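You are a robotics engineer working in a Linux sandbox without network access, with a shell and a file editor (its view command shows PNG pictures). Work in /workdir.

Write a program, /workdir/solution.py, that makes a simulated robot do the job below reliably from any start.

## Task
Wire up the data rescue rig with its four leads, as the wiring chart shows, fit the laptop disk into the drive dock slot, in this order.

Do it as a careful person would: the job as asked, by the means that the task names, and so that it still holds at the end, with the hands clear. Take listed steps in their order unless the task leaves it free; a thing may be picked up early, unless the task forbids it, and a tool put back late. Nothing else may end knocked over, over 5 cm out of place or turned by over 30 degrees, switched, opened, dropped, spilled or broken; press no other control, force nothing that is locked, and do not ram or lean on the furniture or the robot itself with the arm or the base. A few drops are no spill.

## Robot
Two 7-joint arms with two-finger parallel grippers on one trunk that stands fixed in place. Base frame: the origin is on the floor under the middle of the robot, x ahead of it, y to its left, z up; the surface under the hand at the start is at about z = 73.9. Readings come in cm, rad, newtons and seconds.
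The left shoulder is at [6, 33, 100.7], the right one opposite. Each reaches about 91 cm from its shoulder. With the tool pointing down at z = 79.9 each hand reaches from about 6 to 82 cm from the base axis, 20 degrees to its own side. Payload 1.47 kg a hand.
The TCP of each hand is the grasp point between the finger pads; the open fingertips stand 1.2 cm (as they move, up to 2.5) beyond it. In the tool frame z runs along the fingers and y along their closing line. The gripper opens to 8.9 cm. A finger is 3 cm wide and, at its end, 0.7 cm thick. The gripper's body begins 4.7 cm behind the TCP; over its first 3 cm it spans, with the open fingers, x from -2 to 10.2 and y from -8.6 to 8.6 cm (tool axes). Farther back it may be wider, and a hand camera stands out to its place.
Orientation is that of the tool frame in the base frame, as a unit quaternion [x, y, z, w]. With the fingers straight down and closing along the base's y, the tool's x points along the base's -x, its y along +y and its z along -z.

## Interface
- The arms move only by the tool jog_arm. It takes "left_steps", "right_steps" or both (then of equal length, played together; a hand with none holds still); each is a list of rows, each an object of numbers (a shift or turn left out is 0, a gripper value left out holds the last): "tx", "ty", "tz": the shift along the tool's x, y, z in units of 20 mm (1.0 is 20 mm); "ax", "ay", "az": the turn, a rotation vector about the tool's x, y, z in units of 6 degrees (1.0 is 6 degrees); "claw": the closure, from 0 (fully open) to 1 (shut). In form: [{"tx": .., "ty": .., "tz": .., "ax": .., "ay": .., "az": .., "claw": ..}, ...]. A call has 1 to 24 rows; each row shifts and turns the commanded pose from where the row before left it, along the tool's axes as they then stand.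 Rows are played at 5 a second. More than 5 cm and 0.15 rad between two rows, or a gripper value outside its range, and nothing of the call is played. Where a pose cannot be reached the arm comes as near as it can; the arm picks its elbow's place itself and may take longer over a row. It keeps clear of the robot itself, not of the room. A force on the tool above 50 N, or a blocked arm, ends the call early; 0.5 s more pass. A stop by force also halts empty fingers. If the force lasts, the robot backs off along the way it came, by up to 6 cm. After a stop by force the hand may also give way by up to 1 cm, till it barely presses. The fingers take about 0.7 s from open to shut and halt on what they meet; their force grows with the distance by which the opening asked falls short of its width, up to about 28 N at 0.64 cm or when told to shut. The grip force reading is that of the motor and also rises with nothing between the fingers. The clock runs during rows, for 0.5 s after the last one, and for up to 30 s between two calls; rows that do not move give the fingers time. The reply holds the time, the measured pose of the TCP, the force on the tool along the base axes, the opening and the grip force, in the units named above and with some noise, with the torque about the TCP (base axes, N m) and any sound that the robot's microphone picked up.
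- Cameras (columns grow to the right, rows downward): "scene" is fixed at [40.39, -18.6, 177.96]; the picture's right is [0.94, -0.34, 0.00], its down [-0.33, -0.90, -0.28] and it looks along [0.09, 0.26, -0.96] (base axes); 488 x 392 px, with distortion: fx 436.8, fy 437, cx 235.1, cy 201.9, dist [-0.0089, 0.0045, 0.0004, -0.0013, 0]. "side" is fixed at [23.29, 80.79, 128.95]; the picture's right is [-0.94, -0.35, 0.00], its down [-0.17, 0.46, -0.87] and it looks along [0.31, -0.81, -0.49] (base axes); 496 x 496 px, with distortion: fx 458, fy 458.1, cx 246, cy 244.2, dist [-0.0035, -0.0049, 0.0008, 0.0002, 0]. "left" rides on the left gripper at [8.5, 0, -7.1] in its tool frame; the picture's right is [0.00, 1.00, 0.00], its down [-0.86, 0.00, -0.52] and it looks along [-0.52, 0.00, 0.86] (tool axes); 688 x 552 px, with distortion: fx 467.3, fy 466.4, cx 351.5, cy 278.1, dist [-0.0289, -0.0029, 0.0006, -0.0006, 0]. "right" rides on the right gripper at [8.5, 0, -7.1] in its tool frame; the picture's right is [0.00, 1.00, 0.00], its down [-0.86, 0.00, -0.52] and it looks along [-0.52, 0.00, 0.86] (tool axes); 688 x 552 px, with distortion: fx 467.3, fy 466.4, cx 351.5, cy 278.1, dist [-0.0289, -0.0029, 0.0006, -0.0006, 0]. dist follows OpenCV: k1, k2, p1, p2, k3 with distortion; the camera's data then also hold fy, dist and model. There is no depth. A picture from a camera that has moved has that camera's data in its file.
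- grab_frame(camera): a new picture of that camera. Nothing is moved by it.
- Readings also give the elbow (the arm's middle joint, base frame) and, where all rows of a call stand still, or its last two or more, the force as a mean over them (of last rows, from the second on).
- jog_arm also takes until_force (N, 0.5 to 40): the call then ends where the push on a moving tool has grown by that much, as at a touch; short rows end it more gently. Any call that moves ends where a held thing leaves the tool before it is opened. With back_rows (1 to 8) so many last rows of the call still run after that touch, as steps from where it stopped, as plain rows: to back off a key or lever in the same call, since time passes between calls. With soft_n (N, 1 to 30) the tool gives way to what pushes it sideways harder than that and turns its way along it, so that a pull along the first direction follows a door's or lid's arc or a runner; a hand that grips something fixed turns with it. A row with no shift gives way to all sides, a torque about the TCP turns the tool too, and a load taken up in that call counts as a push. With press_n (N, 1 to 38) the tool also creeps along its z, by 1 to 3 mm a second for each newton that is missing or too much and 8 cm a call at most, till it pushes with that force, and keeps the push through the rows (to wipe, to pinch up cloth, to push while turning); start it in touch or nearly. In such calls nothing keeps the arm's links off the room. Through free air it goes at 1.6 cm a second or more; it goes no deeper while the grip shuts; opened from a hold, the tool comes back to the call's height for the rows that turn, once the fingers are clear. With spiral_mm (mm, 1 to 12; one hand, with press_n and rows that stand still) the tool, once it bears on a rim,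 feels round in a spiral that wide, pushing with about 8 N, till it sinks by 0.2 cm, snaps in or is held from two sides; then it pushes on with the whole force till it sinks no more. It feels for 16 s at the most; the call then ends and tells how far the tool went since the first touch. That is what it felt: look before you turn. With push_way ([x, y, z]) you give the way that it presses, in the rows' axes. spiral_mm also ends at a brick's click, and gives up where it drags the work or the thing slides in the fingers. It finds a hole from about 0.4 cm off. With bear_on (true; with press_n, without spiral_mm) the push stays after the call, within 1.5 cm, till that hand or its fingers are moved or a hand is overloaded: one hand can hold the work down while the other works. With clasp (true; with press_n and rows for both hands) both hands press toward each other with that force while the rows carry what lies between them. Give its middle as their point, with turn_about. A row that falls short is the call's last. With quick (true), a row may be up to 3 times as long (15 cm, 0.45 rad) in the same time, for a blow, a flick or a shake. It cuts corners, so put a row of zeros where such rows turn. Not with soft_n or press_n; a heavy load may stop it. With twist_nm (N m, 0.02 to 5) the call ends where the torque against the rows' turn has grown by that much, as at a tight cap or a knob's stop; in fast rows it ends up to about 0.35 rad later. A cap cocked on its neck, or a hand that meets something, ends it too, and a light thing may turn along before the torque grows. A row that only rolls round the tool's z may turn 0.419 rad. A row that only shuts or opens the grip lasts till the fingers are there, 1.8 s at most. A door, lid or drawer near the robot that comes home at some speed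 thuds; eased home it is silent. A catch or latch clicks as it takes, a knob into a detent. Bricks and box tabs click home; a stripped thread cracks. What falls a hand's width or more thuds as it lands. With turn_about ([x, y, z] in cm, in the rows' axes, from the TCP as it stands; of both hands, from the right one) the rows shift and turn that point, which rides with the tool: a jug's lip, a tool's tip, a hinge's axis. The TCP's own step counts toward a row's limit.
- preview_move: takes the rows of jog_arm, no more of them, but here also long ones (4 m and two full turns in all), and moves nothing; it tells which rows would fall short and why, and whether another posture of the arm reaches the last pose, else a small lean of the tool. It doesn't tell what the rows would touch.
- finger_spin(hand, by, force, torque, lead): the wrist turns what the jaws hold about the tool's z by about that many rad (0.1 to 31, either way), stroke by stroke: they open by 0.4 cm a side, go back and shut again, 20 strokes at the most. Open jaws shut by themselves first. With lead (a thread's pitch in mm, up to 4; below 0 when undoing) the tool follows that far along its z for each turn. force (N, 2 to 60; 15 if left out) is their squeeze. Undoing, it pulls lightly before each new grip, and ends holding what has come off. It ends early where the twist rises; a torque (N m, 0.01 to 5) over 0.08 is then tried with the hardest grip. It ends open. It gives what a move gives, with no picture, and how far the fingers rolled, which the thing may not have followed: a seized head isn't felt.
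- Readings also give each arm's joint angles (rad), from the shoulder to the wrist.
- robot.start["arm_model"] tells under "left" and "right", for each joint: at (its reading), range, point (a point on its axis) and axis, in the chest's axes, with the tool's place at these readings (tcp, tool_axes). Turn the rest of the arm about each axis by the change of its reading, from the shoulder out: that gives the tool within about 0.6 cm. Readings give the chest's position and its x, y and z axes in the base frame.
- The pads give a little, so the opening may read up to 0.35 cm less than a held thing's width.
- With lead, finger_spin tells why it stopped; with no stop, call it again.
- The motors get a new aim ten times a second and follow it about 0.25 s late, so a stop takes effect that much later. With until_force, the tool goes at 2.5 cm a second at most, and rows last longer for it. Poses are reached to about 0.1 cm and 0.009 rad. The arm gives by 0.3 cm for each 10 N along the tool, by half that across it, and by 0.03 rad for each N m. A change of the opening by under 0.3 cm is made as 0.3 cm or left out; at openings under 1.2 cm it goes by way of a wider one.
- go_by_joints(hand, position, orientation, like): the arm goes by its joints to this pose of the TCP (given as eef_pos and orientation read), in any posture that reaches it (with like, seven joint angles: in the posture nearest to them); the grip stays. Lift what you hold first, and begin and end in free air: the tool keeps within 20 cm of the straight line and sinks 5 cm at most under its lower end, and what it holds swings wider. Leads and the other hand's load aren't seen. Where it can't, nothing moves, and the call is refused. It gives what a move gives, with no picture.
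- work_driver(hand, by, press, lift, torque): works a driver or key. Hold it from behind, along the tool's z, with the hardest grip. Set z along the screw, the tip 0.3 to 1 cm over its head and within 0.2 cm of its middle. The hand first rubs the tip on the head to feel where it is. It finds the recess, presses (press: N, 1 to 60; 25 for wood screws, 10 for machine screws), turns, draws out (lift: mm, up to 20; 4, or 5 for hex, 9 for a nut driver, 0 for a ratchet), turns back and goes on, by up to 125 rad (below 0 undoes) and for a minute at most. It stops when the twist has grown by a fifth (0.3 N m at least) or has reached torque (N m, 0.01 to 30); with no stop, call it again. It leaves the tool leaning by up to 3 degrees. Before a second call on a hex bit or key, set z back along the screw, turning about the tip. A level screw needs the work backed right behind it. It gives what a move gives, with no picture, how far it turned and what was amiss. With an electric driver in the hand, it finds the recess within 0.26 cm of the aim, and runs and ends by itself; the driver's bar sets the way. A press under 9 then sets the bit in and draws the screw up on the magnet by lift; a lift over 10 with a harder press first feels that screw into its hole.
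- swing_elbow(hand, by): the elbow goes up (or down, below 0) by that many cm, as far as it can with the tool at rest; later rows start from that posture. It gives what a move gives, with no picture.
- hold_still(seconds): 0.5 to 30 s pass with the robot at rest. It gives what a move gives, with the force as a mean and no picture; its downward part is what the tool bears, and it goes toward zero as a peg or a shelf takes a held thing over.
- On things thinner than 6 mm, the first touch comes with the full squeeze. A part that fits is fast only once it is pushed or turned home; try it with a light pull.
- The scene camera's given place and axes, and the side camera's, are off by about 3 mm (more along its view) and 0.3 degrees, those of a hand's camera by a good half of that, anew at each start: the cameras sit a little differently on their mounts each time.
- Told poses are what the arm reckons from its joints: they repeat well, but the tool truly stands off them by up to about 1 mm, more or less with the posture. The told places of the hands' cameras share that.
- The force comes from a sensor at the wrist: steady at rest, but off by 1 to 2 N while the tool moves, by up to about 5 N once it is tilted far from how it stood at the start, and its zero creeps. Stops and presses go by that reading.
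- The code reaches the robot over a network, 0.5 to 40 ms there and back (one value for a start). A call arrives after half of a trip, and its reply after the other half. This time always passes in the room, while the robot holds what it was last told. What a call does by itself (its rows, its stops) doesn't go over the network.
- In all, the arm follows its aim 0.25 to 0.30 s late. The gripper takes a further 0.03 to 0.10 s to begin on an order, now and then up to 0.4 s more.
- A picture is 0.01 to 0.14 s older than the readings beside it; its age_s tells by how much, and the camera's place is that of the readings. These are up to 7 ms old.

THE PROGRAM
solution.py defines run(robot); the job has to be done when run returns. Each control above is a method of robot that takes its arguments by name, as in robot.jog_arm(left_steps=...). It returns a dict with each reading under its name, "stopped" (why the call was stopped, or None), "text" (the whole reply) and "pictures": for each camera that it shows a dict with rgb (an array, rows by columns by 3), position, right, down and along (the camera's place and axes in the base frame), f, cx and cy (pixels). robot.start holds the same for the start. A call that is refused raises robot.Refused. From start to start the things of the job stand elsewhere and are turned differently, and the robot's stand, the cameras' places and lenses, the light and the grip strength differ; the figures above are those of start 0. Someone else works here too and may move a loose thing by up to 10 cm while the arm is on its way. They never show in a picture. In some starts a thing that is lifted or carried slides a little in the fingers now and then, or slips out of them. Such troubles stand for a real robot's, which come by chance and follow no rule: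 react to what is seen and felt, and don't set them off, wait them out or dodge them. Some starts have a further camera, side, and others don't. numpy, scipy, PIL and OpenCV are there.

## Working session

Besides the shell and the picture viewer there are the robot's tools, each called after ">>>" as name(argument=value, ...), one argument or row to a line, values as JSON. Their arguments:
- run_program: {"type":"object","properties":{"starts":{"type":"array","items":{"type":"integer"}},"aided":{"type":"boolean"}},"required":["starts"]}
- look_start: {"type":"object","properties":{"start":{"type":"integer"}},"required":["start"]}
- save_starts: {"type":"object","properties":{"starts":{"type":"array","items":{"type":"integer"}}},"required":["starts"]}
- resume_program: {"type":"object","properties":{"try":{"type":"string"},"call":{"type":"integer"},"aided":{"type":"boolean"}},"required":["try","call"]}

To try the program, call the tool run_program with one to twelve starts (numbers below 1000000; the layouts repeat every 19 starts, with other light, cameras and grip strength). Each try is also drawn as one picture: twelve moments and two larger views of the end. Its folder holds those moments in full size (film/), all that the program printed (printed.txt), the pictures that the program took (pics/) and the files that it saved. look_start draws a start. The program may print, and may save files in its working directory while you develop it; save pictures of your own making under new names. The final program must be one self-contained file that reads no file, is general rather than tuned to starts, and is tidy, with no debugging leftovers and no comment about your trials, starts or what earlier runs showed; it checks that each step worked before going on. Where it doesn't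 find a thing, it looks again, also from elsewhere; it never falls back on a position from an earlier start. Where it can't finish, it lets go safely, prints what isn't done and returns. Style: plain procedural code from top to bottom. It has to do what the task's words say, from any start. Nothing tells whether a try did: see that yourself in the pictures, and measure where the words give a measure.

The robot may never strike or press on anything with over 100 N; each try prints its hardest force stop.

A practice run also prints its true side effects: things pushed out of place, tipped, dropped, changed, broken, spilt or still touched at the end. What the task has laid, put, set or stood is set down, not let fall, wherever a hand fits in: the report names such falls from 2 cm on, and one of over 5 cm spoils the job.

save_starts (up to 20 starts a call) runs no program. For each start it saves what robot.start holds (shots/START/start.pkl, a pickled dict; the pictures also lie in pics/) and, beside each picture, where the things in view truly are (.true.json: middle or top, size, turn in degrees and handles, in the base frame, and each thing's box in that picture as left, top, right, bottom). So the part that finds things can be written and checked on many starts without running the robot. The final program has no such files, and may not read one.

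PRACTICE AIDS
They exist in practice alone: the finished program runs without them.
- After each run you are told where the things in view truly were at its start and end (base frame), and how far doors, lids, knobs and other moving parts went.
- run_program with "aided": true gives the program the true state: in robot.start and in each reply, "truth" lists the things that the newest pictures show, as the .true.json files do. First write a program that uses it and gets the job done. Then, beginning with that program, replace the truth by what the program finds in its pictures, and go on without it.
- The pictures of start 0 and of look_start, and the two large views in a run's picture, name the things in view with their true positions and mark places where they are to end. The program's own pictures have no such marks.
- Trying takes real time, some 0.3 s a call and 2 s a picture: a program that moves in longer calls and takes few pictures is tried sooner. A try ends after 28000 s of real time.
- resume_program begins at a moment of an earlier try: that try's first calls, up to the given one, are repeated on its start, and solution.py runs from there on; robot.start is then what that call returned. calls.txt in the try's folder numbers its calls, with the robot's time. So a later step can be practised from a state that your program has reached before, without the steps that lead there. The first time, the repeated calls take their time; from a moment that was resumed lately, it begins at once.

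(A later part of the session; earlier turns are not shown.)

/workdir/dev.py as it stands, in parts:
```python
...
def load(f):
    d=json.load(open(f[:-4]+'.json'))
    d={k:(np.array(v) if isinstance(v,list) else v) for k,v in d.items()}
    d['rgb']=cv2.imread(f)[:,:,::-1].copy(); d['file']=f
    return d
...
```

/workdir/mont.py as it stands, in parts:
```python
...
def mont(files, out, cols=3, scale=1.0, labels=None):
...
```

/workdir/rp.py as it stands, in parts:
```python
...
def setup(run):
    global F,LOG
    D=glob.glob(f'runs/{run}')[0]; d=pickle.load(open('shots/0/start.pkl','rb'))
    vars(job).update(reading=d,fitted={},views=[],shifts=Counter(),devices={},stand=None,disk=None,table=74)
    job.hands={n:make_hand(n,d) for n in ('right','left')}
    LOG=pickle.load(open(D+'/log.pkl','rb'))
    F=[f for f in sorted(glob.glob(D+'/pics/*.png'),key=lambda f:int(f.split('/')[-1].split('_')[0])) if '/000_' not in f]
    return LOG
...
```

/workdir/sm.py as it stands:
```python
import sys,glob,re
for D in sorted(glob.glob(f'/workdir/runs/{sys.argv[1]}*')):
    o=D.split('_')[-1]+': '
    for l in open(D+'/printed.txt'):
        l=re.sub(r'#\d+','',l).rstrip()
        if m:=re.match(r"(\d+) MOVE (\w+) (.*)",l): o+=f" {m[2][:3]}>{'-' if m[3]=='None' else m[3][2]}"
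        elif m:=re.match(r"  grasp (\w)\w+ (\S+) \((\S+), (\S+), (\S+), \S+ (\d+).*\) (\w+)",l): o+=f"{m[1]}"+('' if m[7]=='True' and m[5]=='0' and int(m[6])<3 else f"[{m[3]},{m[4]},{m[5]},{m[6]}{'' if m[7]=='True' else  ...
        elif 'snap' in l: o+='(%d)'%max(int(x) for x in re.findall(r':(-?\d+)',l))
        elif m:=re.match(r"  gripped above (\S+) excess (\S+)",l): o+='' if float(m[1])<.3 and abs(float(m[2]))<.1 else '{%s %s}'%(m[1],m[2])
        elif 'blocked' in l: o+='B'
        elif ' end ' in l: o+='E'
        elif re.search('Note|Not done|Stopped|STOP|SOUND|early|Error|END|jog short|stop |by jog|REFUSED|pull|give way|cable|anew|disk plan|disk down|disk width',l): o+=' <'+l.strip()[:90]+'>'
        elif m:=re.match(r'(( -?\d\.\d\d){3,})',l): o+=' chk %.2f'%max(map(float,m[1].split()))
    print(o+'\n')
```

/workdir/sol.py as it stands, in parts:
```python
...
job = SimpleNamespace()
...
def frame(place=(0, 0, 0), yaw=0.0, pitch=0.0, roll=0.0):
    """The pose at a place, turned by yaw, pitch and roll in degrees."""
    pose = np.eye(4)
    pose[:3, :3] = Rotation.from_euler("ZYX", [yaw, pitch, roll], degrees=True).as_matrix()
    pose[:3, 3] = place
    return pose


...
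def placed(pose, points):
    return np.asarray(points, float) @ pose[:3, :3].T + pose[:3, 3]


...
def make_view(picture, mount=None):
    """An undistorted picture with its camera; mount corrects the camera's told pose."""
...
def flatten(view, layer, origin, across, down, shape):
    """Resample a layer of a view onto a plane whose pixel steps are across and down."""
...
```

>>> run_program(
  starts=[114,115,116,117,118,119,120,121,122,123,124,125],
)

```text
start 114: the program ran to its end; ended at 573 s after 466 calls; force stops 0; side effects: none; picture: runs/033_start114/film.png
truly, at the start (base frame, cm): red power lead middle [38.6, 25.1, 73.8]; red power plug middle [47.1, 32.0, 74.1], turned -64.0 degrees; red power plug middle [49.3, 27.5, 74.1], turned -64.0 degrees; blue data lead middle [42.6, 2.2, 73.9]; blue data plug middle [51.8, 8.0, 74.0], turned -71.0 degrees; blue data plug middle [53.5, 3.3, 74.0], turned -70.0 degrees; yellow network lead middle [46.4, -0.9, 73.8]; yellow network plug middle [57.5, -3.9, 74.2], turned -118.0 degrees; yellow network plug middle [54.2, -8.3, 74.2], turned -115.0 degrees; black video lead middle [34.6, -23.2, 73.7]; black video plug middle [46.8, -16.0, 74.0], turned -80.0 degrees; black video plug middle [48.5, -25.8, 74.0], turned -80.0 degrees; laptop disk middle [43.0, 40.7, 79.2], turned -14.0 degrees; drive dock slot top [67.4, 23.0, 77.9], turned -89.0 degrees; drive stand middle [43.0, 40.7, 74.9], turned -14.0 degrees; return label middle [46.9, 67.0, 81.0], turned -89.0 degrees
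truly, at the end (base frame, cm): red power lead middle [50.7, 31.0, 75.9]; red power plug middle [60.6, 36.9, 78.0], turned -88.0 degrees; red power plug middle [60.9, 25.7, 78.0], turned -89.0 degrees; blue data lead middle [51.0, 14.8, 76.0]; blue data plug middle [61.0, 20.1, 78.0], turned -88.0 degrees; blue data plug middle [61.3, 10.2, 78.0], turned -89.0 degrees; yellow network lead middle [51.8, -11.5, 75.9]; yellow network plug middle [61.9, -5.4, 78.0], turned -88.0 degrees; yellow network plug middle [62.2, -17.1, 78.0], turned -89.0 degrees; black video lead middle [51.7, -16.4, 76.0]; black video plug middle [61.6, -0.2, 78.0], turned -88.0 degrees; black video plug middle [62.4, -32.1, 78.0], turned -89.0 degrees; laptop disk middle [67.4, 23.0, 82.9], turned -89.0 degrees; drive dock slot top [67.4, 23.0, 77.9], turned -89.0 degrees; drive stand middle [43.0, 40.7, 74.9], turned -14.0 degrees; return label middle [46.9, 67.0, 81.0], turned -89.0 degrees

start 115: the program ran to its end; ended at 564 s after 454 calls; force stops 0; side effects: none; picture: runs/033_start115/film.png
truly, at the start (base frame, cm): red power lead middle [35.7, 11.8, 73.8]; red power plug middle [46.6, 11.6, 74.1], turned -104.0 degrees; red power plug middle [45.3, 6.7, 74.1], turned -104.0 degrees; blue data lead middle [42.4, 3.0, 73.7]; blue data plug middle [52.3, -1.7, 74.0], turned -128.0 degrees; blue data plug middle [49.2, -5.6, 74.0], turned -128.0 degrees; yellow network lead middle [32.5, -26.4, 73.8]; yellow network plug middle [43.4, -24.2, 74.2], turned -92.0 degrees; yellow network plug middle [43.2, -29.2, 74.2], turned -92.0 degrees; black video lead middle [28.9, -44.8, 73.7]; black video plug middle [39.0, -34.9, 74.0], turned -66.0 degrees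; black video plug middle [43.0, -44.1, 74.0], turned -66.0 degrees; laptop disk middle [55.6, 27.5, 79.2], turned -26.0 degrees; drive dock slot top [64.3, 1.3, 77.9], turned -92.0 degrees; drive stand middle [55.6, 27.5, 74.8], turned -26.0 degrees
truly, at the end (base frame, cm): red power lead middle [48.2, 10.4, 75.9]; red power plug middle [58.5, 15.6, 78.0], turned -93.0 degrees; red power plug middle [58.0, 4.4, 77.9], turned -93.0 degrees; blue data lead middle [47.3, -5.7, 76.0]; blue data plug middle [57.7, -1.2, 78.0], turned -92.0 degrees; blue data plug middle [57.3, -11.1, 77.9], turned -93.0 degrees; yellow network lead middle [46.3, -32.1, 75.9]; yellow network plug middle [56.8, -26.7, 78.0], turned -92.0 degrees; yellow network plug middle [56.3, -38.4, 77.9], turned -93.0 degrees; black video lead middle [45.9, -37.0, 76.0]; black video plug middle [56.8, -21.5, 78.0], turned -92.0 degrees; black video plug middle [55.5, -53.4, 77.9], turned -93.0 degrees; laptop disk middle [64.2, 1.3, 82.9], turned -92.0 degrees; drive dock slot top [64.3, 1.3, 77.9], turned -92.0 degrees; return label middle [46.8, 46.6, 81.0], turned -92.0 degrees; label feeder middle [51.9, 46.4, 77.2], turned -92.0 degrees

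start 116: the program ran to its end; ended at 640 s after 509 calls; force stops 0; side effects: none; picture: runs/033_start116/film.png
truly, at the start (base frame, cm): red power lead middle [37.8, 4.1, 73.9]; red power plug middle [46.3, 10.9, 74.2], turned -65.0 degrees; red power plug middle [48.4, 6.3, 74.2], turned -67.0 degrees; blue data lead middle [38.9, -5.6, 73.9]; blue data plug middle [48.4, 0.4, 74.1], turned -69.0 degrees; blue data plug middle [49.5, -4.3, 74.1], turned -69.0 degrees; yellow network lead middle [38.4, -30.5, 74.0]; yellow network plug middle [48.6, -26.0, 74.3], turned -79.0 degrees; yellow network plug middle [49.5, -31.0, 74.3], turned -79.0 degrees; black video lead middle [26.9, -37.1, 73.9]; black video plug middle [41.1, -36.0, 74.2], turned -107.0 degrees; black video plug middle [38.2, -45.6, 74.2], turned -106.0 degrees; laptop disk middle [55.5, 27.6, 79.4], turned 19.0 degrees; drive dock slot top [65.5, 4.2, 78.0], turned -96.0 degrees; drive stand middle [55.5, 27.6, 75.0], turned 19.0 degrees; return label middle [51.2, 50.5, 81.2], turned -96.0 degrees
truly, at the end (base frame, cm): red power lead middle [50.0, 14.3, 76.1]; red power plug middle [60.7, 18.8, 78.1], turned -96.0 degrees; red power plug middle [59.5, 7.7, 78.1], turned -97.0 degrees; blue data lead middle [48.1, -1.6, 76.2]; blue data plug middle [58.8, 2.1, 78.1], turned -96.0 degrees; blue data plug middle [57.7, -7.8, 78.1], turned -97.0 degrees; yellow network lead middle [45.3, -27.9, 76.1]; yellow network plug middle [56.1, -23.3, 78.1], turned -96.0 degrees; yellow network plug middle [54.8, -34.9, 78.1], turned -97.0 degrees; black video lead middle [44.5, -32.8, 76.2]; black video plug middle [56.5, -18.1, 78.1], turned -96.0 degrees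; black video plug middle [53.0, -49.8, 78.1], turned -97.0 degrees; laptop disk middle [65.5, 4.1, 83.0], turned -96.0 degrees; drive dock slot top [65.5, 4.2, 78.0], turned -96.0 degrees; return label middle [51.2, 50.5, 81.2], turned -96.0 degrees; drive stand middle [55.5, 27.6, 75.0], turned 19.0 degrees

start 117: the program ran to its end; ended at 539 s after 455 calls; force stops 0; side effects: none; picture: runs/033_start117/film.png
truly, at the start (base frame, cm): red power lead middle [42.1, 28.7, 74.2]; red power plug middle [52.1, 24.4, 74.5], turned -127.0 degrees; red power plug middle [49.1, 20.4, 74.5], turned -127.0 degrees; blue data lead middle [41.9, 8.6, 74.2]; blue data plug middle [51.8, 13.2, 74.4], turned -78.0 degrees; blue data plug middle [52.9, 8.3, 74.4], turned -78.0 degrees; yellow network lead middle [38.9, -6.2, 74.3]; yellow network plug middle [49.3, -2.4, 74.6], turned -83.0 degrees; yellow network plug middle [49.9, -7.4, 74.6], turned -83.0 degrees; black video lead middle [27.3, -24.4, 74.1]; black video plug middle [41.5, -24.6, 74.5], turned -112.0 degrees; black video plug middle [37.8, -34.0, 74.5], turned -111.0 degrees; laptop disk middle [56.8, 40.3, 79.7], turned 24.0 degrees; drive dock slot top [66.4, 12.1, 78.3], turned -94.0 degrees; drive stand middle [56.8, 40.3, 75.3], turned 24.0 degrees; return label middle [50.6, 58.0, 81.5], turned -94.0 degrees
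truly, at the end (base frame, cm): red power lead middle [50.6, 21.7, 76.5]; red power plug middle [61.1, 26.5, 78.4], turned -94.0 degrees; red power plug middle [60.2, 15.4, 78.4], turned -95.0 degrees; blue data lead middle [49.2, 5.6, 76.5]; blue data plug middle [59.8, 9.8, 78.4], turned -94.0 degrees; blue data plug middle [59.0, -0.1, 78.4], turned -94.0 degrees; yellow network lead middle [47.3, -20.6, 76.4]; yellow network plug middle [58.0, -15.7, 78.4], turned -94.0 degrees; yellow network plug middle [57.1, -27.3, 78.4], turned -95.0 degrees; black video lead middle [46.7, -25.6, 76.5]; black video plug middle [58.2, -10.4, 78.4], turned -94.0 degrees; black video plug middle [55.7, -42.2, 78.4], turned -95.0 degrees; laptop disk middle [66.4, 12.0, 83.3], turned -94.0 degrees; drive dock slot top [66.4, 12.1, 78.3], turned -94.0 degrees; return label middle [50.6, 58.0, 81.5], turned -94.0 degrees; drive stand middle [56.8, 40.3, 75.3], turned 24.0 degrees

start 118: the program ran to its end; ended at 617 s after 494 calls; force stops 0; side effects: none; picture: runs/033_start118/film.png
truly, at the start (base frame, cm): red power lead middle [39.0, 23.2, 75.1]; red power plug middle [49.8, 21.8, 75.4], turned -111.0 degrees; red power plug middle [48.0, 17.1, 75.4], turned -111.0 degrees; blue data lead middle [45.4, -4.0, 75.1]; blue data plug middle [56.3, -3.4, 75.3], turned -100.0 degrees; blue data plug middle [55.4, -8.3, 75.3], turned -100.0 degrees; yellow network lead middle [45.9, -15.9, 75.1]; yellow network plug middle [57.0, -17.0, 75.5], turned -109.0 degrees; yellow network plug middle [55.4, -21.7, 75.5], turned -109.0 degrees; black video lead middle [44.4, -41.5, 75.1]; black video plug middle [51.9, -29.5, 75.3], turned -53.0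 degrees; black video plug middle [57.9, -37.5, 75.3], turned -53.0 degrees; laptop disk middle [40.1, 33.7, 80.5], turned -24.0 degrees; drive dock slot top [65.2, 11.4, 79.2], turned -85.0 degrees; drive stand middle [40.1, 33.7, 76.2], turned -24.0 degrees
truly, at the end (base frame, cm): red power lead middle [48.0, 18.4, 77.3]; red power plug middle [57.6, 24.8, 79.3], turned -85.0 degrees; red power plug middle [58.5, 13.7, 79.3], turned -85.0 degrees; blue data lead middle [49.2, 2.3, 77.4]; blue data plug middle [59.0, 8.1, 79.3], turned -85.0 degrees; blue data plug middle [59.8, -1.8, 79.3], turned -85.0 degrees; yellow network lead middle [51.6, -24.0, 77.2]; yellow network plug middle [61.4, -17.3, 79.3], turned -85.0 degrees; yellow network plug middle [62.4, -29.0, 79.3], turned -85.0 degrees; black video lead middle [51.8, -28.9, 77.3]; black video plug middle [60.7, -12.1, 79.3], turned -85.0 degrees; black video plug middle [63.4, -43.9, 79.3], turned -85.0 degrees; laptop disk middle [65.1, 11.4, 84.2], turned -85.0 degrees; drive dock slot top [65.2, 11.4, 79.2], turned -85.0 degrees; drive stand middle [40.1, 33.7, 76.2], turned -24.0 degrees; label feeder middle [47.2, 54.5, 78.5], turned -85.0 degrees

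start 119: the program ran to its end; ended at 518 s after 424 calls; force stops 0; side effects: none; picture: runs/033_start119/film.png
truly, at the start (base frame, cm): red power lead middle [42.1, 17.3, 74.4]; red power plug middle [52.1, 21.6, 74.7], turned -80.0 degrees; red power plug middle [52.9, 16.7, 74.7], turned -80.0 degrees; blue data lead middle [39.4, -8.9, 74.4]; blue data plug middle [49.3, -4.3, 74.6], turned -78.0 degrees; blue data plug middle [50.3, -9.2, 74.6], turned -78.0 degrees; yellow network lead middle [37.1, -25.3, 74.5]; yellow network plug middle [47.8, -22.4, 74.8], turned -88.0 degrees; yellow network plug middle [48.0, -27.4, 74.8], turned -88.0 degrees; black video lead middle [35.1, -40.9, 74.4]; black video plug middle [48.3, -35.7, 74.7], turned -89.0 degrees; black video plug middle [48.4, -45.7, 74.7], turned -89.0 degrees; laptop disk middle [38.0, 29.4, 79.8], turned -22.0 degrees; drive dock slot top [64.2, 8.6, 78.5], turned -94.0 degrees; drive stand middle [38.0, 29.4, 75.5], turned -22.0 degrees; return label middle [47.8, 54.3, 81.7], turned -94.0 degrees
truly, at the end (base frame, cm): red power lead middle [48.3, 18.1, 76.6]; red power plug middle [58.7, 23.0, 78.6], turned -94.0 degrees; red power plug middle [58.0, 11.9, 78.6], turned -94.0 degrees; blue data lead middle [47.1, 2.0, 76.7]; blue data plug middle [57.6, 6.3, 78.6], turned -93.0 degrees; blue data plug middle [56.9, -3.6, 78.6], turned -94.0 degrees; yellow network lead middle [45.5, -24.3, 76.5]; yellow network plug middle [56.1, -19.2, 78.6], turned -93.0 degrees; yellow network plug middle [55.4, -30.9, 78.6], turned -94.0 degrees; black video lead middle [45.0, -29.2, 76.7]; black video plug middle [56.3, -14.0, 78.6], turned -93.0 degrees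; black video plug middle [54.2, -45.8, 78.6], turned -94.0 degrees; laptop disk middle [64.2, 8.6, 83.5], turned -94.0 degrees; drive dock slot top [64.2, 8.6, 78.5], turned -94.0 degrees; drive stand middle [38.0, 29.4, 75.5], turned -22.0 degrees; return label middle [47.8, 54.3, 81.7], turned -94.0 degrees

start 120: the program ran to its end; ended at 585 s after 485 calls; force stops 0; side effects: none; picture: runs/033_start120/film.png
truly, at the start (base frame, cm): red power lead middle [48.3, 22.8, 74.9]; red power plug middle [58.5, 26.8, 75.2], turned -82.0 degrees; red power plug middle [59.2, 21.8, 75.2], turned -82.0 degrees; blue data lead middle [47.6, 5.7, 74.9]; blue data plug middle [57.3, 0.6, 75.1], turned -131.0 degrees; blue data plug middle [54.0, -3.2, 75.1], turned -131.0 degrees; yellow network lead middle [44.9, -14.9, 74.9]; yellow network plug middle [55.8, -12.7, 75.3], turned -91.0 degrees; yellow network plug middle [55.7, -17.7, 75.3], turned -91.0 degrees; black video lead middle [34.0, -26.7, 74.9]; black video plug middle [48.0, -24.3, 75.1], turned -101.0 degrees; black video plug middle [46.1, -34.1, 75.1], turned -101.0 degrees; laptop disk middle [50.8, 39.2, 80.3], turned 5.0 degrees; drive dock slot top [72.3, 13.3, 79.0], turned -97.0 degrees; drive stand middle [50.8, 39.2, 76.0], turned 5.0 degrees
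truly, at the end (base frame, cm): red power lead middle [56.8, 23.6, 77.1]; red power plug middle [67.5, 28.0, 79.1], turned -96.0 degrees; red power plug middle [66.2, 16.8, 79.1], turned -97.0 degrees; blue data lead middle [54.8, 7.6, 77.2]; blue data plug middle [65.5, 11.3, 79.1], turned -96.0 degrees; blue data plug middle [64.4, 1.5, 79.1], turned -97.0 degrees; yellow network lead middle [51.8, -18.6, 77.0]; yellow network plug middle [62.7, -14.1, 79.1], turned -96.0 degrees; yellow network plug middle [61.3, -25.7, 79.1], turned -97.0 degrees; black video lead middle [51.0, -23.5, 77.1]; black video plug middle [63.1, -8.9, 79.1], turned -96.0 degrees; black video plug middle [59.3, -40.5, 79.1], turned -97.0 degrees; laptop disk middle [72.2, 13.4, 84.0], turned -97.0 degrees; drive dock slot top [72.3, 13.3, 79.0], turned -97.0 degrees; drive stand middle [50.7, 39.2, 76.0], turned 5.0 degrees; return label middle [58.3, 59.8, 82.1], turned -97.0 degrees

start 121: the program ran to its end; ended at 735 s after 564 calls; force stops 0; side effects: none; picture: runs/033_start121/film.png
truly, at the start (base frame, cm): red power lead middle [28.1, 18.7, 75.0]; red power plug middle [38.7, 21.2, 75.3], turned -90.0 degrees; red power plug middle [38.7, 16.2, 75.3], turned -90.0 degrees; blue data lead middle [42.5, 14.4, 75.0]; blue data plug middle [50.8, 21.7, 75.2], turned -66.0 degrees; blue data plug middle [52.8, 17.1, 75.2], turned -66.0 degrees; yellow network lead middle [45.6, -12.6, 75.1]; yellow network plug middle [53.1, -4.4, 75.4], turned -56.0 degrees; yellow network plug middle [56.0, -8.5, 75.4], turned -56.0 degrees; black video lead middle [35.7, -29.5, 75.0]; black video plug middle [44.9, -18.7, 75.3], turned -61.0 degrees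; black video plug middle [49.7, -27.4, 75.3], turned -61.0 degrees; laptop disk middle [38.8, 40.8, 80.5], turned 35.0 degrees; drive dock slot top [62.8, 20.6, 79.1], turned -84.0 degrees; drive stand middle [38.8, 40.8, 76.1], turned 35.0 degrees; return label middle [38.6, 62.6, 82.3], turned -84.0 degrees
truly, at the end (base frame, cm): red power lead middle [45.5, 27.1, 77.2]; red power plug middle [54.9, 33.8, 79.2], turned -83.0 degrees; red power plug middle [56.1, 22.6, 79.2], turned -84.0 degrees; blue data lead middle [47.2, 10.5, 77.3]; blue data plug middle [56.7, 17.0, 79.2], turned -83.0 degrees; blue data plug middle [57.9, 7.2, 79.2], turned -84.0 degrees; yellow network lead middle [50.3, -15.2, 77.2]; yellow network plug middle [59.8, -8.3, 79.2], turned -83.0 degrees; yellow network plug middle [61.1, -19.9, 79.2], turned -84.0 degrees; black video lead middle [50.6, -20.1, 77.3]; black video plug middle [59.0, -3.1, 79.2], turned -83.0 degrees; black video plug middle [62.6, -34.8, 79.2], turned -84.0 degrees; laptop disk middle [62.9, 20.5, 84.1], turned -84.0 degrees; drive dock slot top [62.8, 20.6, 79.1], turned -84.0 degrees; drive stand middle [38.8, 40.8, 76.1], turned 35.0 degrees; return label middle [38.6, 62.6, 82.3], turned -84.0 degrees

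start 122: the program ran to its end; ended at 619 s after 488 calls; force stops 0; side effects: none; picture: runs/033_start122/film.png
truly, at the start (base frame, cm): red power lead middle [45.8, 17.2, 74.6]; red power plug middle [56.6, 19.1, 74.9], turned -94.0 degrees; red power plug middle [56.3, 14.1, 74.9], turned -94.0 degrees; blue data lead middle [41.2, 4.3, 74.5]; blue data plug middle [49.3, 11.7, 74.8], turned -61.0 degrees; blue data plug middle [51.8, 7.3, 74.8], turned -61.0 degrees; yellow network lead middle [43.4, -18.5, 74.6]; yellow network plug middle [54.4, -17.4, 75.0], turned -98.0 degrees; yellow network plug middle [53.8, -22.4, 75.0], turned -98.0 degrees; black video lead middle [38.2, -30.5, 74.5]; black video plug middle [51.7, -26.1, 74.8], turned -93.0 degrees; black video plug middle [51.3, -36.1, 74.8], turned -93.0 degrees; laptop disk middle [49.1, 36.7, 80.0], turned 18.0 degrees; drive dock slot top [67.3, 14.1, 78.7], turned -91.0 degrees; drive stand middle [49.1, 36.7, 75.6], turned 18.0 degrees
truly, at the end (base frame, cm): red power lead middle [50.8, 22.7, 76.7]; red power plug middle [61.0, 28.2, 78.7], turned -90.0 degrees; red power plug middle [60.9, 17.0, 78.8], turned -90.0 degrees; blue data lead middle [50.5, 6.5, 76.8]; blue data plug middle [60.7, 11.4, 78.8], turned -90.0 degrees; blue data plug middle [60.7, 1.5, 78.7], turned -91.0 degrees; yellow network lead middle [50.4, -19.8, 76.7]; yellow network plug middle [60.7, -14.1, 78.8], turned -90.0 degrees; yellow network plug middle [60.5, -25.8, 78.7], turned -91.0 degrees; black video lead middle [50.1, -24.7, 76.8]; black video plug middle [60.5, -8.9, 78.8], turned -90.0 degrees; black video plug middle [60.2, -40.8, 78.7], turned -91.0 degrees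; laptop disk middle [67.3, 14.2, 83.7], turned -90.0 degrees; drive dock slot top [67.3, 14.1, 78.7], turned -91.0 degrees; drive stand middle [49.0, 36.7, 75.6], turned 18.0 degrees; return label middle [48.4, 58.9, 81.8], turned -91.0 degrees

start 123: the program ran to its end; ended at 594 s after 482 calls; force stops 0; side effects: none; picture: runs/033_start123/film.png
truly, at the start (base frame, cm): red power lead middle [38.8, 30.7, 74.3]; red power plug middle [49.9, 31.6, 74.6], turned -109.0 degrees; red power plug middle [48.3, 26.9, 74.6], turned -109.0 degrees; blue data lead middle [38.5, 21.0, 74.2]; blue data plug middle [48.5, 16.7, 74.5], turned -126.0 degrees; blue data plug middle [45.6, 12.6, 74.5], turned -126.0 degrees; yellow network lead middle [38.9, -14.6, 74.6]; yellow network plug middle [47.5, -7.2, 74.7], turned -64.0 degrees; yellow network plug middle [49.6, -11.9, 74.7], turned -61.0 degrees; black video lead middle [34.7, -17.3, 74.2]; black video plug middle [48.4, -20.1, 74.5], turned -117.0 degrees; black video plug middle [43.8, -28.0, 74.5], turned -118.0 degrees; laptop disk middle [36.1, 36.2, 79.7], turned -5.0 degrees; drive dock slot top [62.3, 16.8, 78.4], turned -95.0 degrees; drive stand middle [36.1, 36.2, 75.3], turned -5.0 degrees
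truly, at the end (base frame, cm): red power lead middle [46.6, 25.3, 76.4]; red power plug middle [57.0, 31.2, 78.5], turned -95.0 degrees; red power plug middle [56.1, 20.1, 78.4], turned -95.0 degrees; blue data lead middle [45.0, 10.4, 76.5]; blue data plug middle [55.6, 14.5, 78.5], turned -94.0 degrees; blue data plug middle [54.8, 4.6, 78.4], turned -95.0 degrees; yellow network lead middle [43.0, -15.9, 76.4]; yellow network plug middle [53.7, -10.9, 78.4], turned -95.0 degrees; yellow network plug middle [52.7, -22.6, 78.5], turned -95.0 degrees; black video lead middle [42.3, -20.8, 76.5]; black video plug middle [53.9, -5.7, 78.5], turned -95.0 degrees; black video plug middle [51.3, -37.5, 78.4], turned -95.0 degrees; laptop disk middle [62.2, 16.7, 83.4], turned -95.0 degrees; drive dock slot top [62.3, 16.8, 78.4], turned -95.0 degrees; drive stand middle [36.1, 36.2, 75.3], turned -5.0 degrees; return label middle [46.6, 62.7, 81.5], turned -95.0 degrees

start 124: the program ran to its end; ended at 595 s after 475 calls; force stops 0; side effects: none; picture: runs/033_start124/film.png
truly, at the start (base frame, cm): red power lead middle [40.9, 24.5, 74.4]; red power plug middle [51.1, 28.3, 74.7], turned -83.0 degrees; red power plug middle [51.8, 23.4, 74.7], turned -83.0 degrees; blue data lead middle [42.9, 5.6, 74.4]; blue data plug middle [52.1, 11.5, 74.6], turned -70.0 degrees; blue data plug middle [53.8, 6.8, 74.6], turned -70.0 degrees; yellow network lead middle [38.8, -12.5, 74.4]; yellow network plug middle [49.8, -14.4, 74.8], turned -113.0 degrees; yellow network plug middle [47.8, -19.0, 74.8], turned -113.0 degrees; black video lead middle [28.3, -35.3, 74.3]; black video plug middle [38.9, -26.0, 74.6], turned -69.0 degrees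; black video plug middle [42.4, -35.3, 74.6], turned -69.0 degrees; laptop disk middle [45.0, 41.9, 79.8], turned 28.0 degrees; drive dock slot top [63.6, 16.1, 78.5], turned -92.0 degrees; drive stand middle [45.0, 41.9, 75.5], turned 28.0 degrees
truly, at the end (base frame, cm): red power lead middle [47.4, 25.0, 76.6]; red power plug middle [57.7, 30.3, 78.6], turned -92.0 degrees; red power plug middle [57.3, 19.1, 78.6], turned -92.0 degrees; blue data lead middle [46.7, 8.9, 76.6]; blue data plug middle [57.1, 13.5, 78.6], turned -92.0 degrees; blue data plug middle [56.7, 3.6, 78.6], turned -92.0 degrees; yellow network lead middle [45.9, -17.4, 76.5]; yellow network plug middle [56.4, -12.0, 78.6], turned -92.0 degrees; yellow network plug middle [56.0, -23.7, 78.6], turned -92.0 degrees; black video lead middle [45.5, -22.4, 76.6]; black video plug middle [56.4, -6.8, 78.6], turned -92.0 degrees; black video plug middle [55.2, -38.7, 78.6], turned -92.0 degrees; laptop disk middle [63.6, 16.0, 83.5], turned -92.0 degrees; drive dock slot top [63.6, 16.1, 78.5], turned -92.0 degrees; drive stand middle [45.0, 41.9, 75.5], turned 28.0 degrees; return label middle [45.8, 61.2, 81.6], turned -92.0 degrees

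start 125: the program ran to its end; ended at 614 s after 490 calls; force stops 0; side effects: none; picture: runs/033_start125/film.png
truly, at the start (base frame, cm): red power lead middle [42.2, 16.1, 73.4]; red power plug middle [52.1, 20.7, 73.7], turned -78.0 degrees; red power plug middle [53.2, 15.8, 73.7], turned -78.0 degrees; blue data lead middle [43.7, 2.7, 73.5]; blue data plug middle [53.2, 8.0, 73.6], turned -73.0 degrees; blue data plug middle [54.6, 3.2, 73.6], turned -73.0 degrees; yellow network lead middle [37.2, -1.8, 73.5]; yellow network plug middle [47.8, -4.6, 73.9], turned -120.0 degrees; yellow network plug middle [45.6, -9.1, 73.8], turned -118.0 degrees; black video lead middle [41.1, -27.3, 73.4]; black video plug middle [55.2, -28.9, 73.7], turned -117.0 degrees; black video plug middle [50.7, -37.8, 73.7], turned -117.0 degrees; laptop disk middle [55.8, 38.4, 78.9], turned -1.0 degrees; drive dock slot top [69.7, 15.7, 77.5], turned -92.0 degrees; drive stand middle [55.8, 38.4, 74.5], turned -1.0 degrees; label feeder middle [56.6, 60.6, 76.9], turned -92.0 degrees
truly, at the end (base frame, cm): red power lead middle [53.4, 24.6, 75.6]; red power plug middle [63.7, 29.9, 77.6], turned -92.0 degrees; red power plug middle [63.4, 18.7, 77.6], turned -92.0 degrees; blue data lead middle [52.9, 7.6, 75.8]; blue data plug middle [63.2, 13.1, 77.6], turned -92.0 degrees; blue data plug middle [62.9, 3.2, 77.6], turned -92.0 degrees; yellow network lead middle [52.5, -16.9, 75.5]; yellow network plug middle [62.7, -12.4, 77.6], turned -92.0 degrees; yellow network plug middle [62.4, -24.1, 77.6], turned -92.0 degrees; black video lead middle [51.9, -23.0, 75.6]; black video plug middle [62.6, -7.2, 77.6], turned -91.0 degrees;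 black video plug middle [61.8, -39.0, 77.6], turned -92.0 degrees; laptop disk middle [69.7, 15.7, 82.5], turned -92.0 degrees; drive dock slot top [69.7, 15.7, 77.5], turned -92.0 degrees; drive stand middle [55.8, 38.4, 74.5], turned -1.0 degrees; return label middle [51.5, 60.7, 80.7], turned -92.0 degrees
```

```bash
cd /workdir && python sm.py 033 | sed -E 's/<disk plan[^>]*>//g; s/<disk width[^>]*>//g' | grep -v '^$' | cut -c1-700
```

```text
start114:  bla>Sr(19) bla>-r[2.0,0,0,0 aside] yel>Br(9) yel>Rl(16) bla>Rr(17) blu>Dl(13) blu>Rr(9) red>Dl(8) red>Pl(9) <0.30 0.12 0.02 0.27 0.18 0.22 0.16 0.27  disk plan left -1 [-0.   0.   8.4] [ 0.34  0.   -> E <disk down [-0.02  0.   -0.04]> <END 8 573>
start115:  bla>Sr(14) bla>-r[2.0,0,0,0 aside] yel>Br(12) yel>Rr(11) bla>Rr(15) blu>Rr(16) blu>Dr(11) red>Dr(14) red>Pl(15) <0.31 0.16 0.09 0.29 0.30 0.24 0.13 0.26  disk plan left -1 [-0.   0.   8.4] [ 0.34  0.   -> E <disk down [ 0.07  0.05 -0.03]> <END 8 564>
start116:  bla>Sr(18) bla>-r[2.5,0,0,0 aside] yel>Br(13) yel>Rr(11) bla>Rr(11) red>-l[2.0,0,0,0 aside] red>-l[2.0,0,0,0 aside] blu>Rl(13) blu>Dl(19) red>Dl(19) red>Pl(10) <0.35 0.17 0.04 0.33 0.26 0.25 0.18 0.28  disk plan left -1 [-0.   0.   8.4] [ 0.34  0.   -> E <disk down [ 0.06 -0.02 -0.08]> <END 8 640>
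start117:  bla>Sr(12) bla>-r[2.0,0,0,0 aside] yel>Br(14) yel>Rl(14) bla>Rr(13) blu>Rr(12) blu>Dl(10) red>Dl(14) red>Pl(14) <0.36 0.17 0.04 0.31 0.30 0.24 0.18 0.27  disk plan left -1 [-0.   0.   8.4] [ 0.34  0.   -> E <disk down [-0.01  0.    0.04]> <END 8 539>
start118:  bla>Sr(14) bla>-r[2.0,0,0,0 aside] yel>Br(11) yel>Rr(16) bla>Rr(12) blu>Dr[2.0,22,0,0 aside] blu>Rr(9) blu>Dl(8) red>Dl(12) red>Pl(13) <0.34 0.17 -0.02 0.32 0.29 0.24 0.17 0.20  disk plan left -1 [-0.   0.   8.4] [ 0.34  0.   > E <disk down [-0.06  0.06 -0.06]> <END 8 617>
start119:  bla>Sr(20) yel>Br(11) yel>Rr(13) bla>Rr(18) blu>Dr(21) blu>Rr(9) red>Dl(13) red>Pl(16) <0.27 0.17 0.15 0.28 0.13 0.20 0.14 0.25  disk plan left -1 [-0.   0.   8.4] [ 0.34  0.   -> E <disk down [0.   0.01 0.05]> <END 8 518>
start120:  bla>SrE(27) bla>-r[2.0,0,0,0 aside] yel>Br(12) yel>Rr(13) bla>Rr(24) blu>Dr(12) blu>Rr(11) red>Dl(12) red>Pl(13) <0.33 0.18 -0.01 0.30 0.28 0.26 0.14 0.30  disk plan left -1 [-0.   0.   8.4] [ 0.34  0.   > E <disk down [ 0.04  0.04 -0.02]> <END 8 585>
start121:  bla>Sr(15) bla>-r[3.2,10,0,0 aside] yel>Br(15) yel>Rl(10) bla>Rr(14) red>-l[2.0,0,0,0 aside] red>-l[2.5,10,0,13 aside] blu>Rl[3.2,10,0,0 aside] blu>Rl(13) blu>Dl(12) red>Dl(12) red>Pl(12) <0.32 0.16 -0.02 0.30 0.25 0.24 0.14 0.28  disk plan left -1 [-0.   0.   8.4] [ 0.34  0.   > E <disk down [ 0.12 -0.04  0.07]> <END 8 735>
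start122:  bla>Sr(18) bla>-r[2.0,0,0,0 aside] yel>Br(16) yel>Rr(14) bla>Rr(10) red>-l[2.0,0,0,1 aside] blu>Rl(13) blu>Dl(9) red>Pl{0.39 0.00}(23) red>Dl(20) <0.28 0.14 -0.04 0.24 0.21 0.20 0.01 0.29  disk plan left -1 [-0.   0.   8.4] [ 0.34  0.   > E <disk down [ 0.17 -0.05 -0.02]> <END 8 619>
start123:  bla>Sr(23) bla>-r[2.5,0,0,0 aside] yel>Br(12) yel>Rl(16) bla>Rr(17) blu>Rl(12) blu>Dl(9) red>Dl(13) red>Pl(11) <0.33 0.17 0.07 0.28 0.30 0.24 0.12 0.29  disk plan left -1 [-0.   0.   8.4] [ 0.34  0.   -> E <disk down [-0.07 -0.05 -0.06]> <END 8 594>
start124:  bla>Sr(15) bla>-r[2.0,0,0,0 aside] yel>Br(11) yel>Rr(12) bla>Rr(23) blu>Rl(21) blu>Dl(15) red>Dl(13) red>Pl(10) <0.29 0.13 -0.03 0.26 0.25 0.22 0.13 0.30  disk plan left -1 [-0.   0.   8.4] [ 0.34  0.   > E <disk down [ 0.09  0.11 -0.01]> <END 8 595>
start125:  bla>Sr(17) yel>Br(16) yel>Rl[2.0,10,0,42](12) bla>Rr(11) blu>Dl(11) red>-l[2.0,0,0,0 aside] blu>R <cable left [-11.84 -16.1    0.4 ] [-17.27  -4.47   0.4 ] 86 True> blu>Rr(9) red>Pl{0.44 0.00}(21) red>Dl(20) <0.35 0.16 0.05 0.31 0.31 0.24 0.13 0.30  disk plan left -1 [-0.   0.   8.4] [ 0.34  0.   -> E <disk down [ 0.14  0.03 -0.08]> <END 8 614>
```

View /workdir/runs/033_start121/film.png

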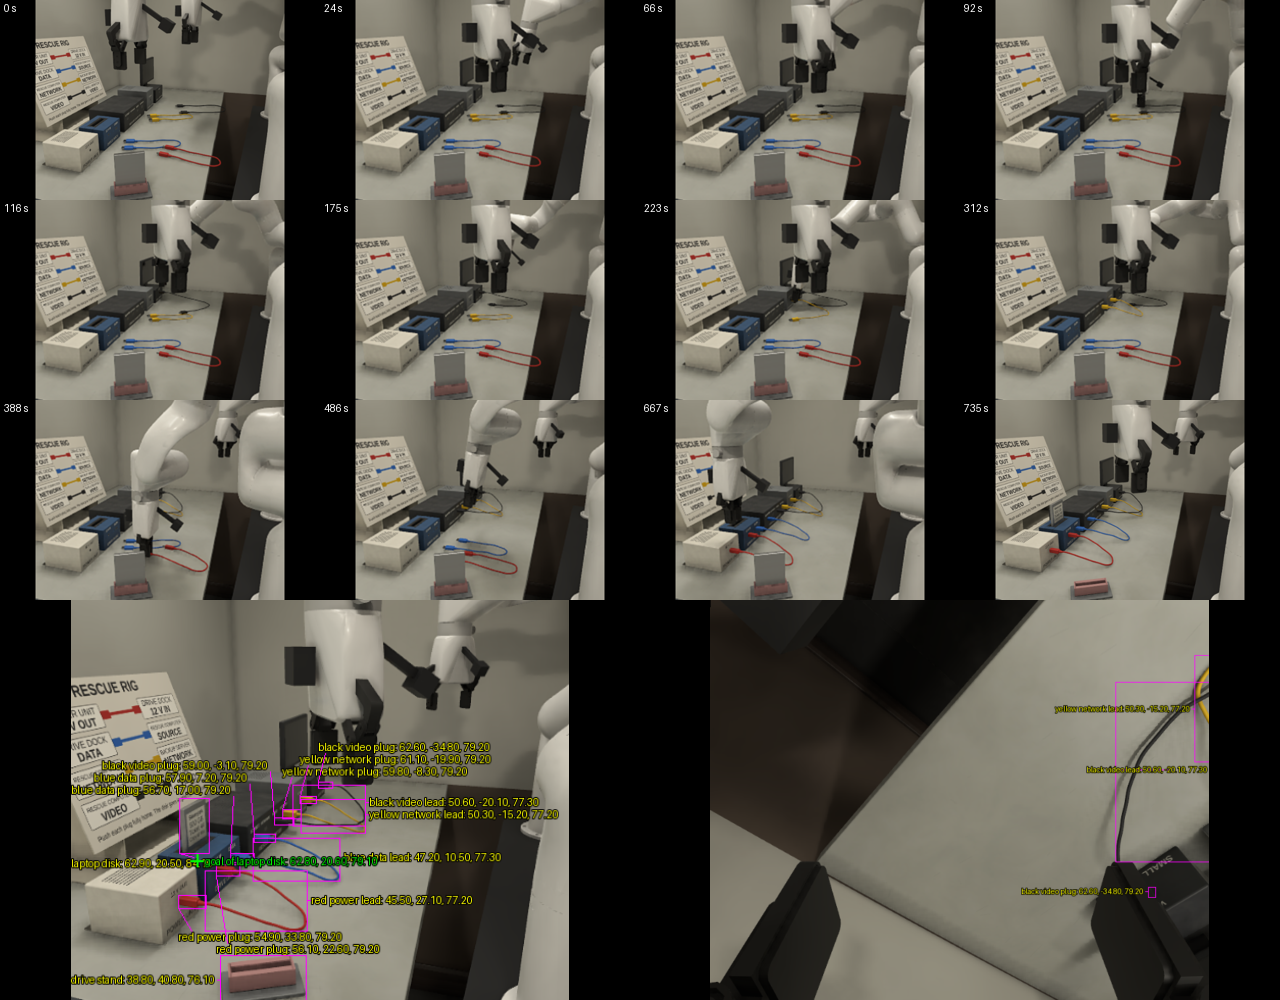

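```bash
cd /workdir && ls shots | sort -n | tr '\n' ' '; cat > t27.py <<'E'
from rp import *
import rp
ims=[];labs=[];done=set()
for D in sorted(glob.glob('runs/033*')+glob.glob('runs/026*'),reverse=True):
    s=int(D.split('start')[1])
    if s%19 in done: continue
    L=setup(D[5:]); e=L[-1]; vars(job).update(e['job'])
    f=D+'/pics/000_scene.png'
    v=make_view(dev.load(f))
    # chart plane guess: leaning behind the devices
    P=job.rig@frame((24,0,0),0,20)
    st=0.16
    im=flatten(v,v.rgb,placed(P,(0,26,52)),-P[:3,1]*st,-P[:3,2]*st,(330,360))
    ims.append(((im.clip(0,1.3)/1.3)[:,:,::-1]*255).astype(np.uint8).copy());labs.append(str(s%19));done.add(s%19)
mont(ims,'v/a.png',5,0.8,labels=labs)
E
python t27.py
```

```text
0 1 2 3 4 5 6 7 8 9 10 11 12 13 14 15 16 17 18 19 49 65 79 81 84 
```

View /workdir/v/a.png

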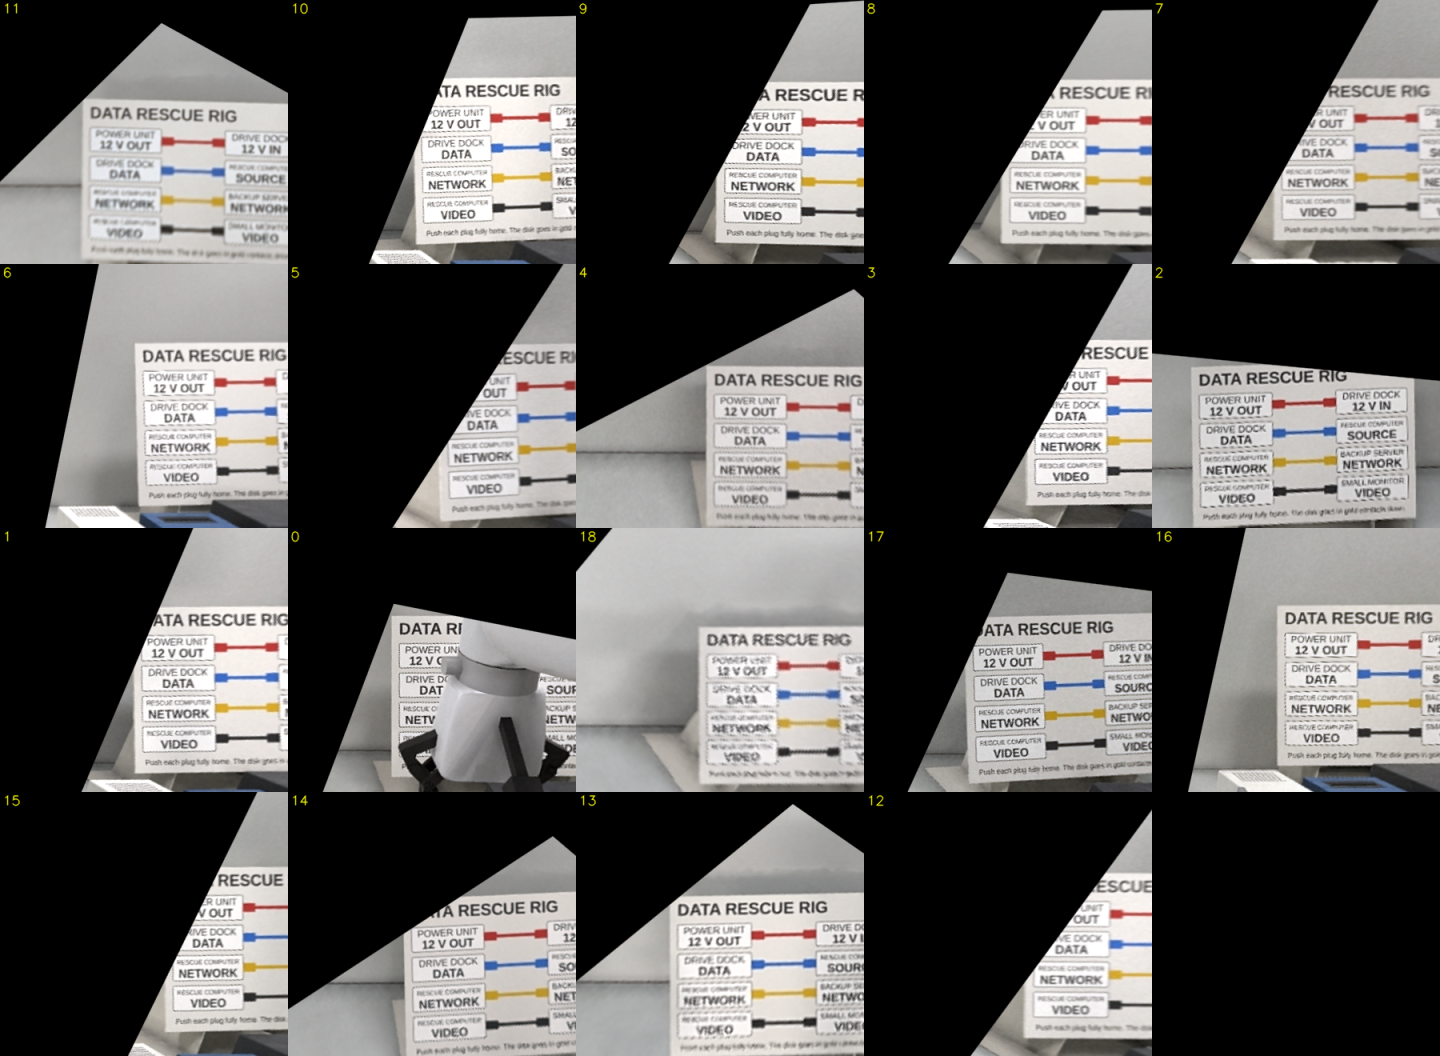

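```bash
cd /workdir && ls shots/0 shots/0/pics; python - <<'E'
import json,glob,numpy as np
np.set_printoptions(precision=1,suppress=True,linewidth=200)
f=glob.glob('shots/0/**/*scene*.true.json',recursive=True)[0]
print(open(f).read()[:900])
E
cat t_lay.py | head -30
```

```text
shots/0:
pics
start.pkl

shots/0/pics:
000_left.json
000_left.png
000_left.true.json
000_right.json
000_right.png
000_right.true.json
000_scene.json
000_scene.png
000_scene.true.json
000_side.json
000_side.png
000_side.true.json
{"time_s": 0.0, "things": [{"name": "red power lead", "centre": [38.6, 25.1, 74.2], "corners": [[46.8, 26.3, 74.5], [44.6, 30.8, 74.5], [32.5, 24.4, 74.1], [34.7, 20.8, 74.1]], "top_z": 74.5, "box": [147, 132, 200, 181]}, {"name": "red power plug", "centre": [47.1, 32.0, 74.5], "size": [1.2, 1.2, 4.0], "yaw": -64.0, "tilt": 90, "foot_top_z": [73.9, 75.1], "box": [185, 120, 200, 133]}, {"name": "red power plug", "centre": [49.3, 27.5, 74.5], "size": [1.2, 1.2, 4.0], "yaw": -64.0, "tilt": 90, "foot_top_z": [73.9, 75.1], "box": [198, 133, 213, 146]}, {"name": "blue data lead", "centre": [42.6, 2.2, 74.3], "corners": [[50.9, 2.4, 74.4], [49.2, 7.1, 74.4], [35.9, 1.9, 74.1], [37.1, -1.1, 74.3]], "top_z": 74.5, "box": [218, 210, 247, 238]}, {"name": "blue data plug", "centre": [51.8, 8.0, 74.4], "size": [1.7, 1.0, 3.9], "yaw": -71.0, "tilt": 90, "foot_top_z": [73.9, 74.9], "box": [233, 197, 25
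from sol import *; import dev,pickle; from mont import mont
R=pickle.load(open('v/R.pkl','rb')); ims=[]
for i in range(19):
    job.table,job.devices,job.disk=R[i]; D=job.devices['DRIVE DOCK']
    d=pickle.load(open(f'shots/{i}/start.pkl','rb'))
    us=np.arange(-32,76,.2); vs=np.arange(3,-38,-.2)
    a,b=[dev.ortho({k:np.array(v) for k,v in d['pictures'][h].items()},place_of(D)+.4*UP,-D[:3,1],D[:3,0],us,vs)[:,:,::-1] for h in ('left','right')]
    im=np.where(((us[None,:]<12)&(a.sum(2)>0)|(b.sum(2)==0))[...,None],a,b).copy()
    for c,ss in CHART.items():
        for s in ss:
            y=-(inverse(D)@socket_pose(s))[1,3]; cv2.line(im,(int((y+32)*5),5),(int((y+32)*5),30),dict(red=(0,0,255),blue=(255,80,0),yellow=(0,255,255),black=(255,0,255))[c],3)
    ims.append(im)
mont(ims,'v/a.png',3,1,labels=list(range(19)))
```

```bash
cd /workdir && cat > t28.py <<'E'
import json,glob,numpy as np
np.set_printoptions(precision=0,suppress=True,linewidth=200)
out={}
for s in range(19):
    th={}
    for f in glob.glob(f'shots/{s}/pics/*.true.json'):
        for t in json.load(open(f))['things']: th[t['name'],tuple(t.get('centre',t.get('top',(0,))))]=t
    slot=[t for (n,_),t in th.items() if n=='drive dock slot'][0]
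    c=np.array(slot.get('top',slot.get('centre'))); a=np.radians(slot['yaw']+90); R=np.array([[np.cos(a),np.sin(a)],[-np.sin(a),np.cos(a)]])
    row=[]
    for col in ('red','blue','yellow','black'):
        ps=[t for (n,_),t in th.items() if n.startswith(col) and n.endswith('plug')]
        m=np.mean([R@(np.array(t['centre'][:2])-c[:2])+(5.32,0) for t in ps],0); y=np.mean([t['yaw']-slot['yaw'] for t in ps])
        row+=[*m,y]
    out[s]=row; print(s,np.array(row),c[:2],slot['yaw']+90)
A=np.array(list(out.values())); print(A.min(0),A.max(0),A.mean(0),A.std(0),sep='\n')
E
python t28.py
```

```text
0 [-14.   7.  25. -10. -17.  18.  -7. -29. -28. -15. -44.   9.] [67. 23.] 1.0
1 [-13.   7. -12.  -8.  -5. -36. -15. -29.   0. -17. -42.  26.] [64.  1.] -2.0
2 [-13.   2.  30. -10.  -8.  27.  -8. -34.  17. -16. -47. -10.] [66.  4.] -6.0
3 [-11.   9. -33.  -9.  -2.  16. -10. -18.  11. -18. -43. -18.] [66. 12.] -4.0
4 [-10.   9. -26.  -5. -16. -15.  -6. -30. -24.  -9. -44.  32.] [65. 11.] 5.0
5 [ -7.  10.  14.  -8. -16.  16.  -9. -35.   6.  -7. -50.   5.] [64.  9.] -4.0
6 [ -9.   9.  15.  -9. -17. -34.  -8. -30.   6. -15. -45.  -4.] [72. 13.] -7.0
7 [-19.   1.  -6.  -6.   0.  18.  -6. -26.  28. -15. -42.  23.] [74. 12.] 6.0
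8 [ -6.   2.  -3. -11.  -5.  30.  -7. -34.  -7. -10. -45.  -2.] [67. 14.] -1.0
9 [ -9.  11. -14. -10.  -3. -31.  -6. -27.  32.  -7. -42. -22.] [62. 17.] -5.0
10 [ -7.   9.   9.  -5.  -7.  22.  -8. -33. -21. -16. -48.  23.] [64. 16.] -2.0
11 [-12.   2.  14. -10. -11.  19. -17. -23. -27. -10. -50. -25.] [70. 16.] -2.0
12 [ -6.  11.  -3.  -9.  -1.  27.  -7. -28. -19. -13. -43.  11.] [65. 18.] 6.0
13 [-15.   5.  -6.  -4.  -5.  13.  -6. -32. -12. -15. -46. -32.] [74. 13.] -7.0
14 [-10.  13.   7.  -8. -10. -11.  -9. -30.  33.  -9. -48.  33.] [73. 10.] -3.0
15 [-15.   2. -38.  -6. -10.  11. -16. -24. -10. -16. -45.  19.] [64. 20.] 0.0
16 [ -9.   9.  31. -10. -13. -18. -12. -23.   4.  -6. -43.   3.] [68. 16.] -2.0
17 [ -9.  12.  10.  -7. -14. -29.  -9. -24. -36. -19. -44.  34.] [67. 10.] -1.0
18 [ -6.  13. -15.  -7.  -7.  -4.  -8. -19.   6. -18. -36.  -9.] [70.  9.] -7.0
[-19.   1. -38. -11. -17. -36. -17. -35. -36. -19. -50. -32.]
[ -6.  13.  31.  -4.   0.  30.  -6. -18.  33.  -6. -36.  34.]
[-11.   8.  -0.  -8.  -9.   2.  -9. -28.  -2. -13. -45.   5.]
[ 4.  4. 19.  2.  5. 22.  3.  5. 20.  4.  3. 20.]
```

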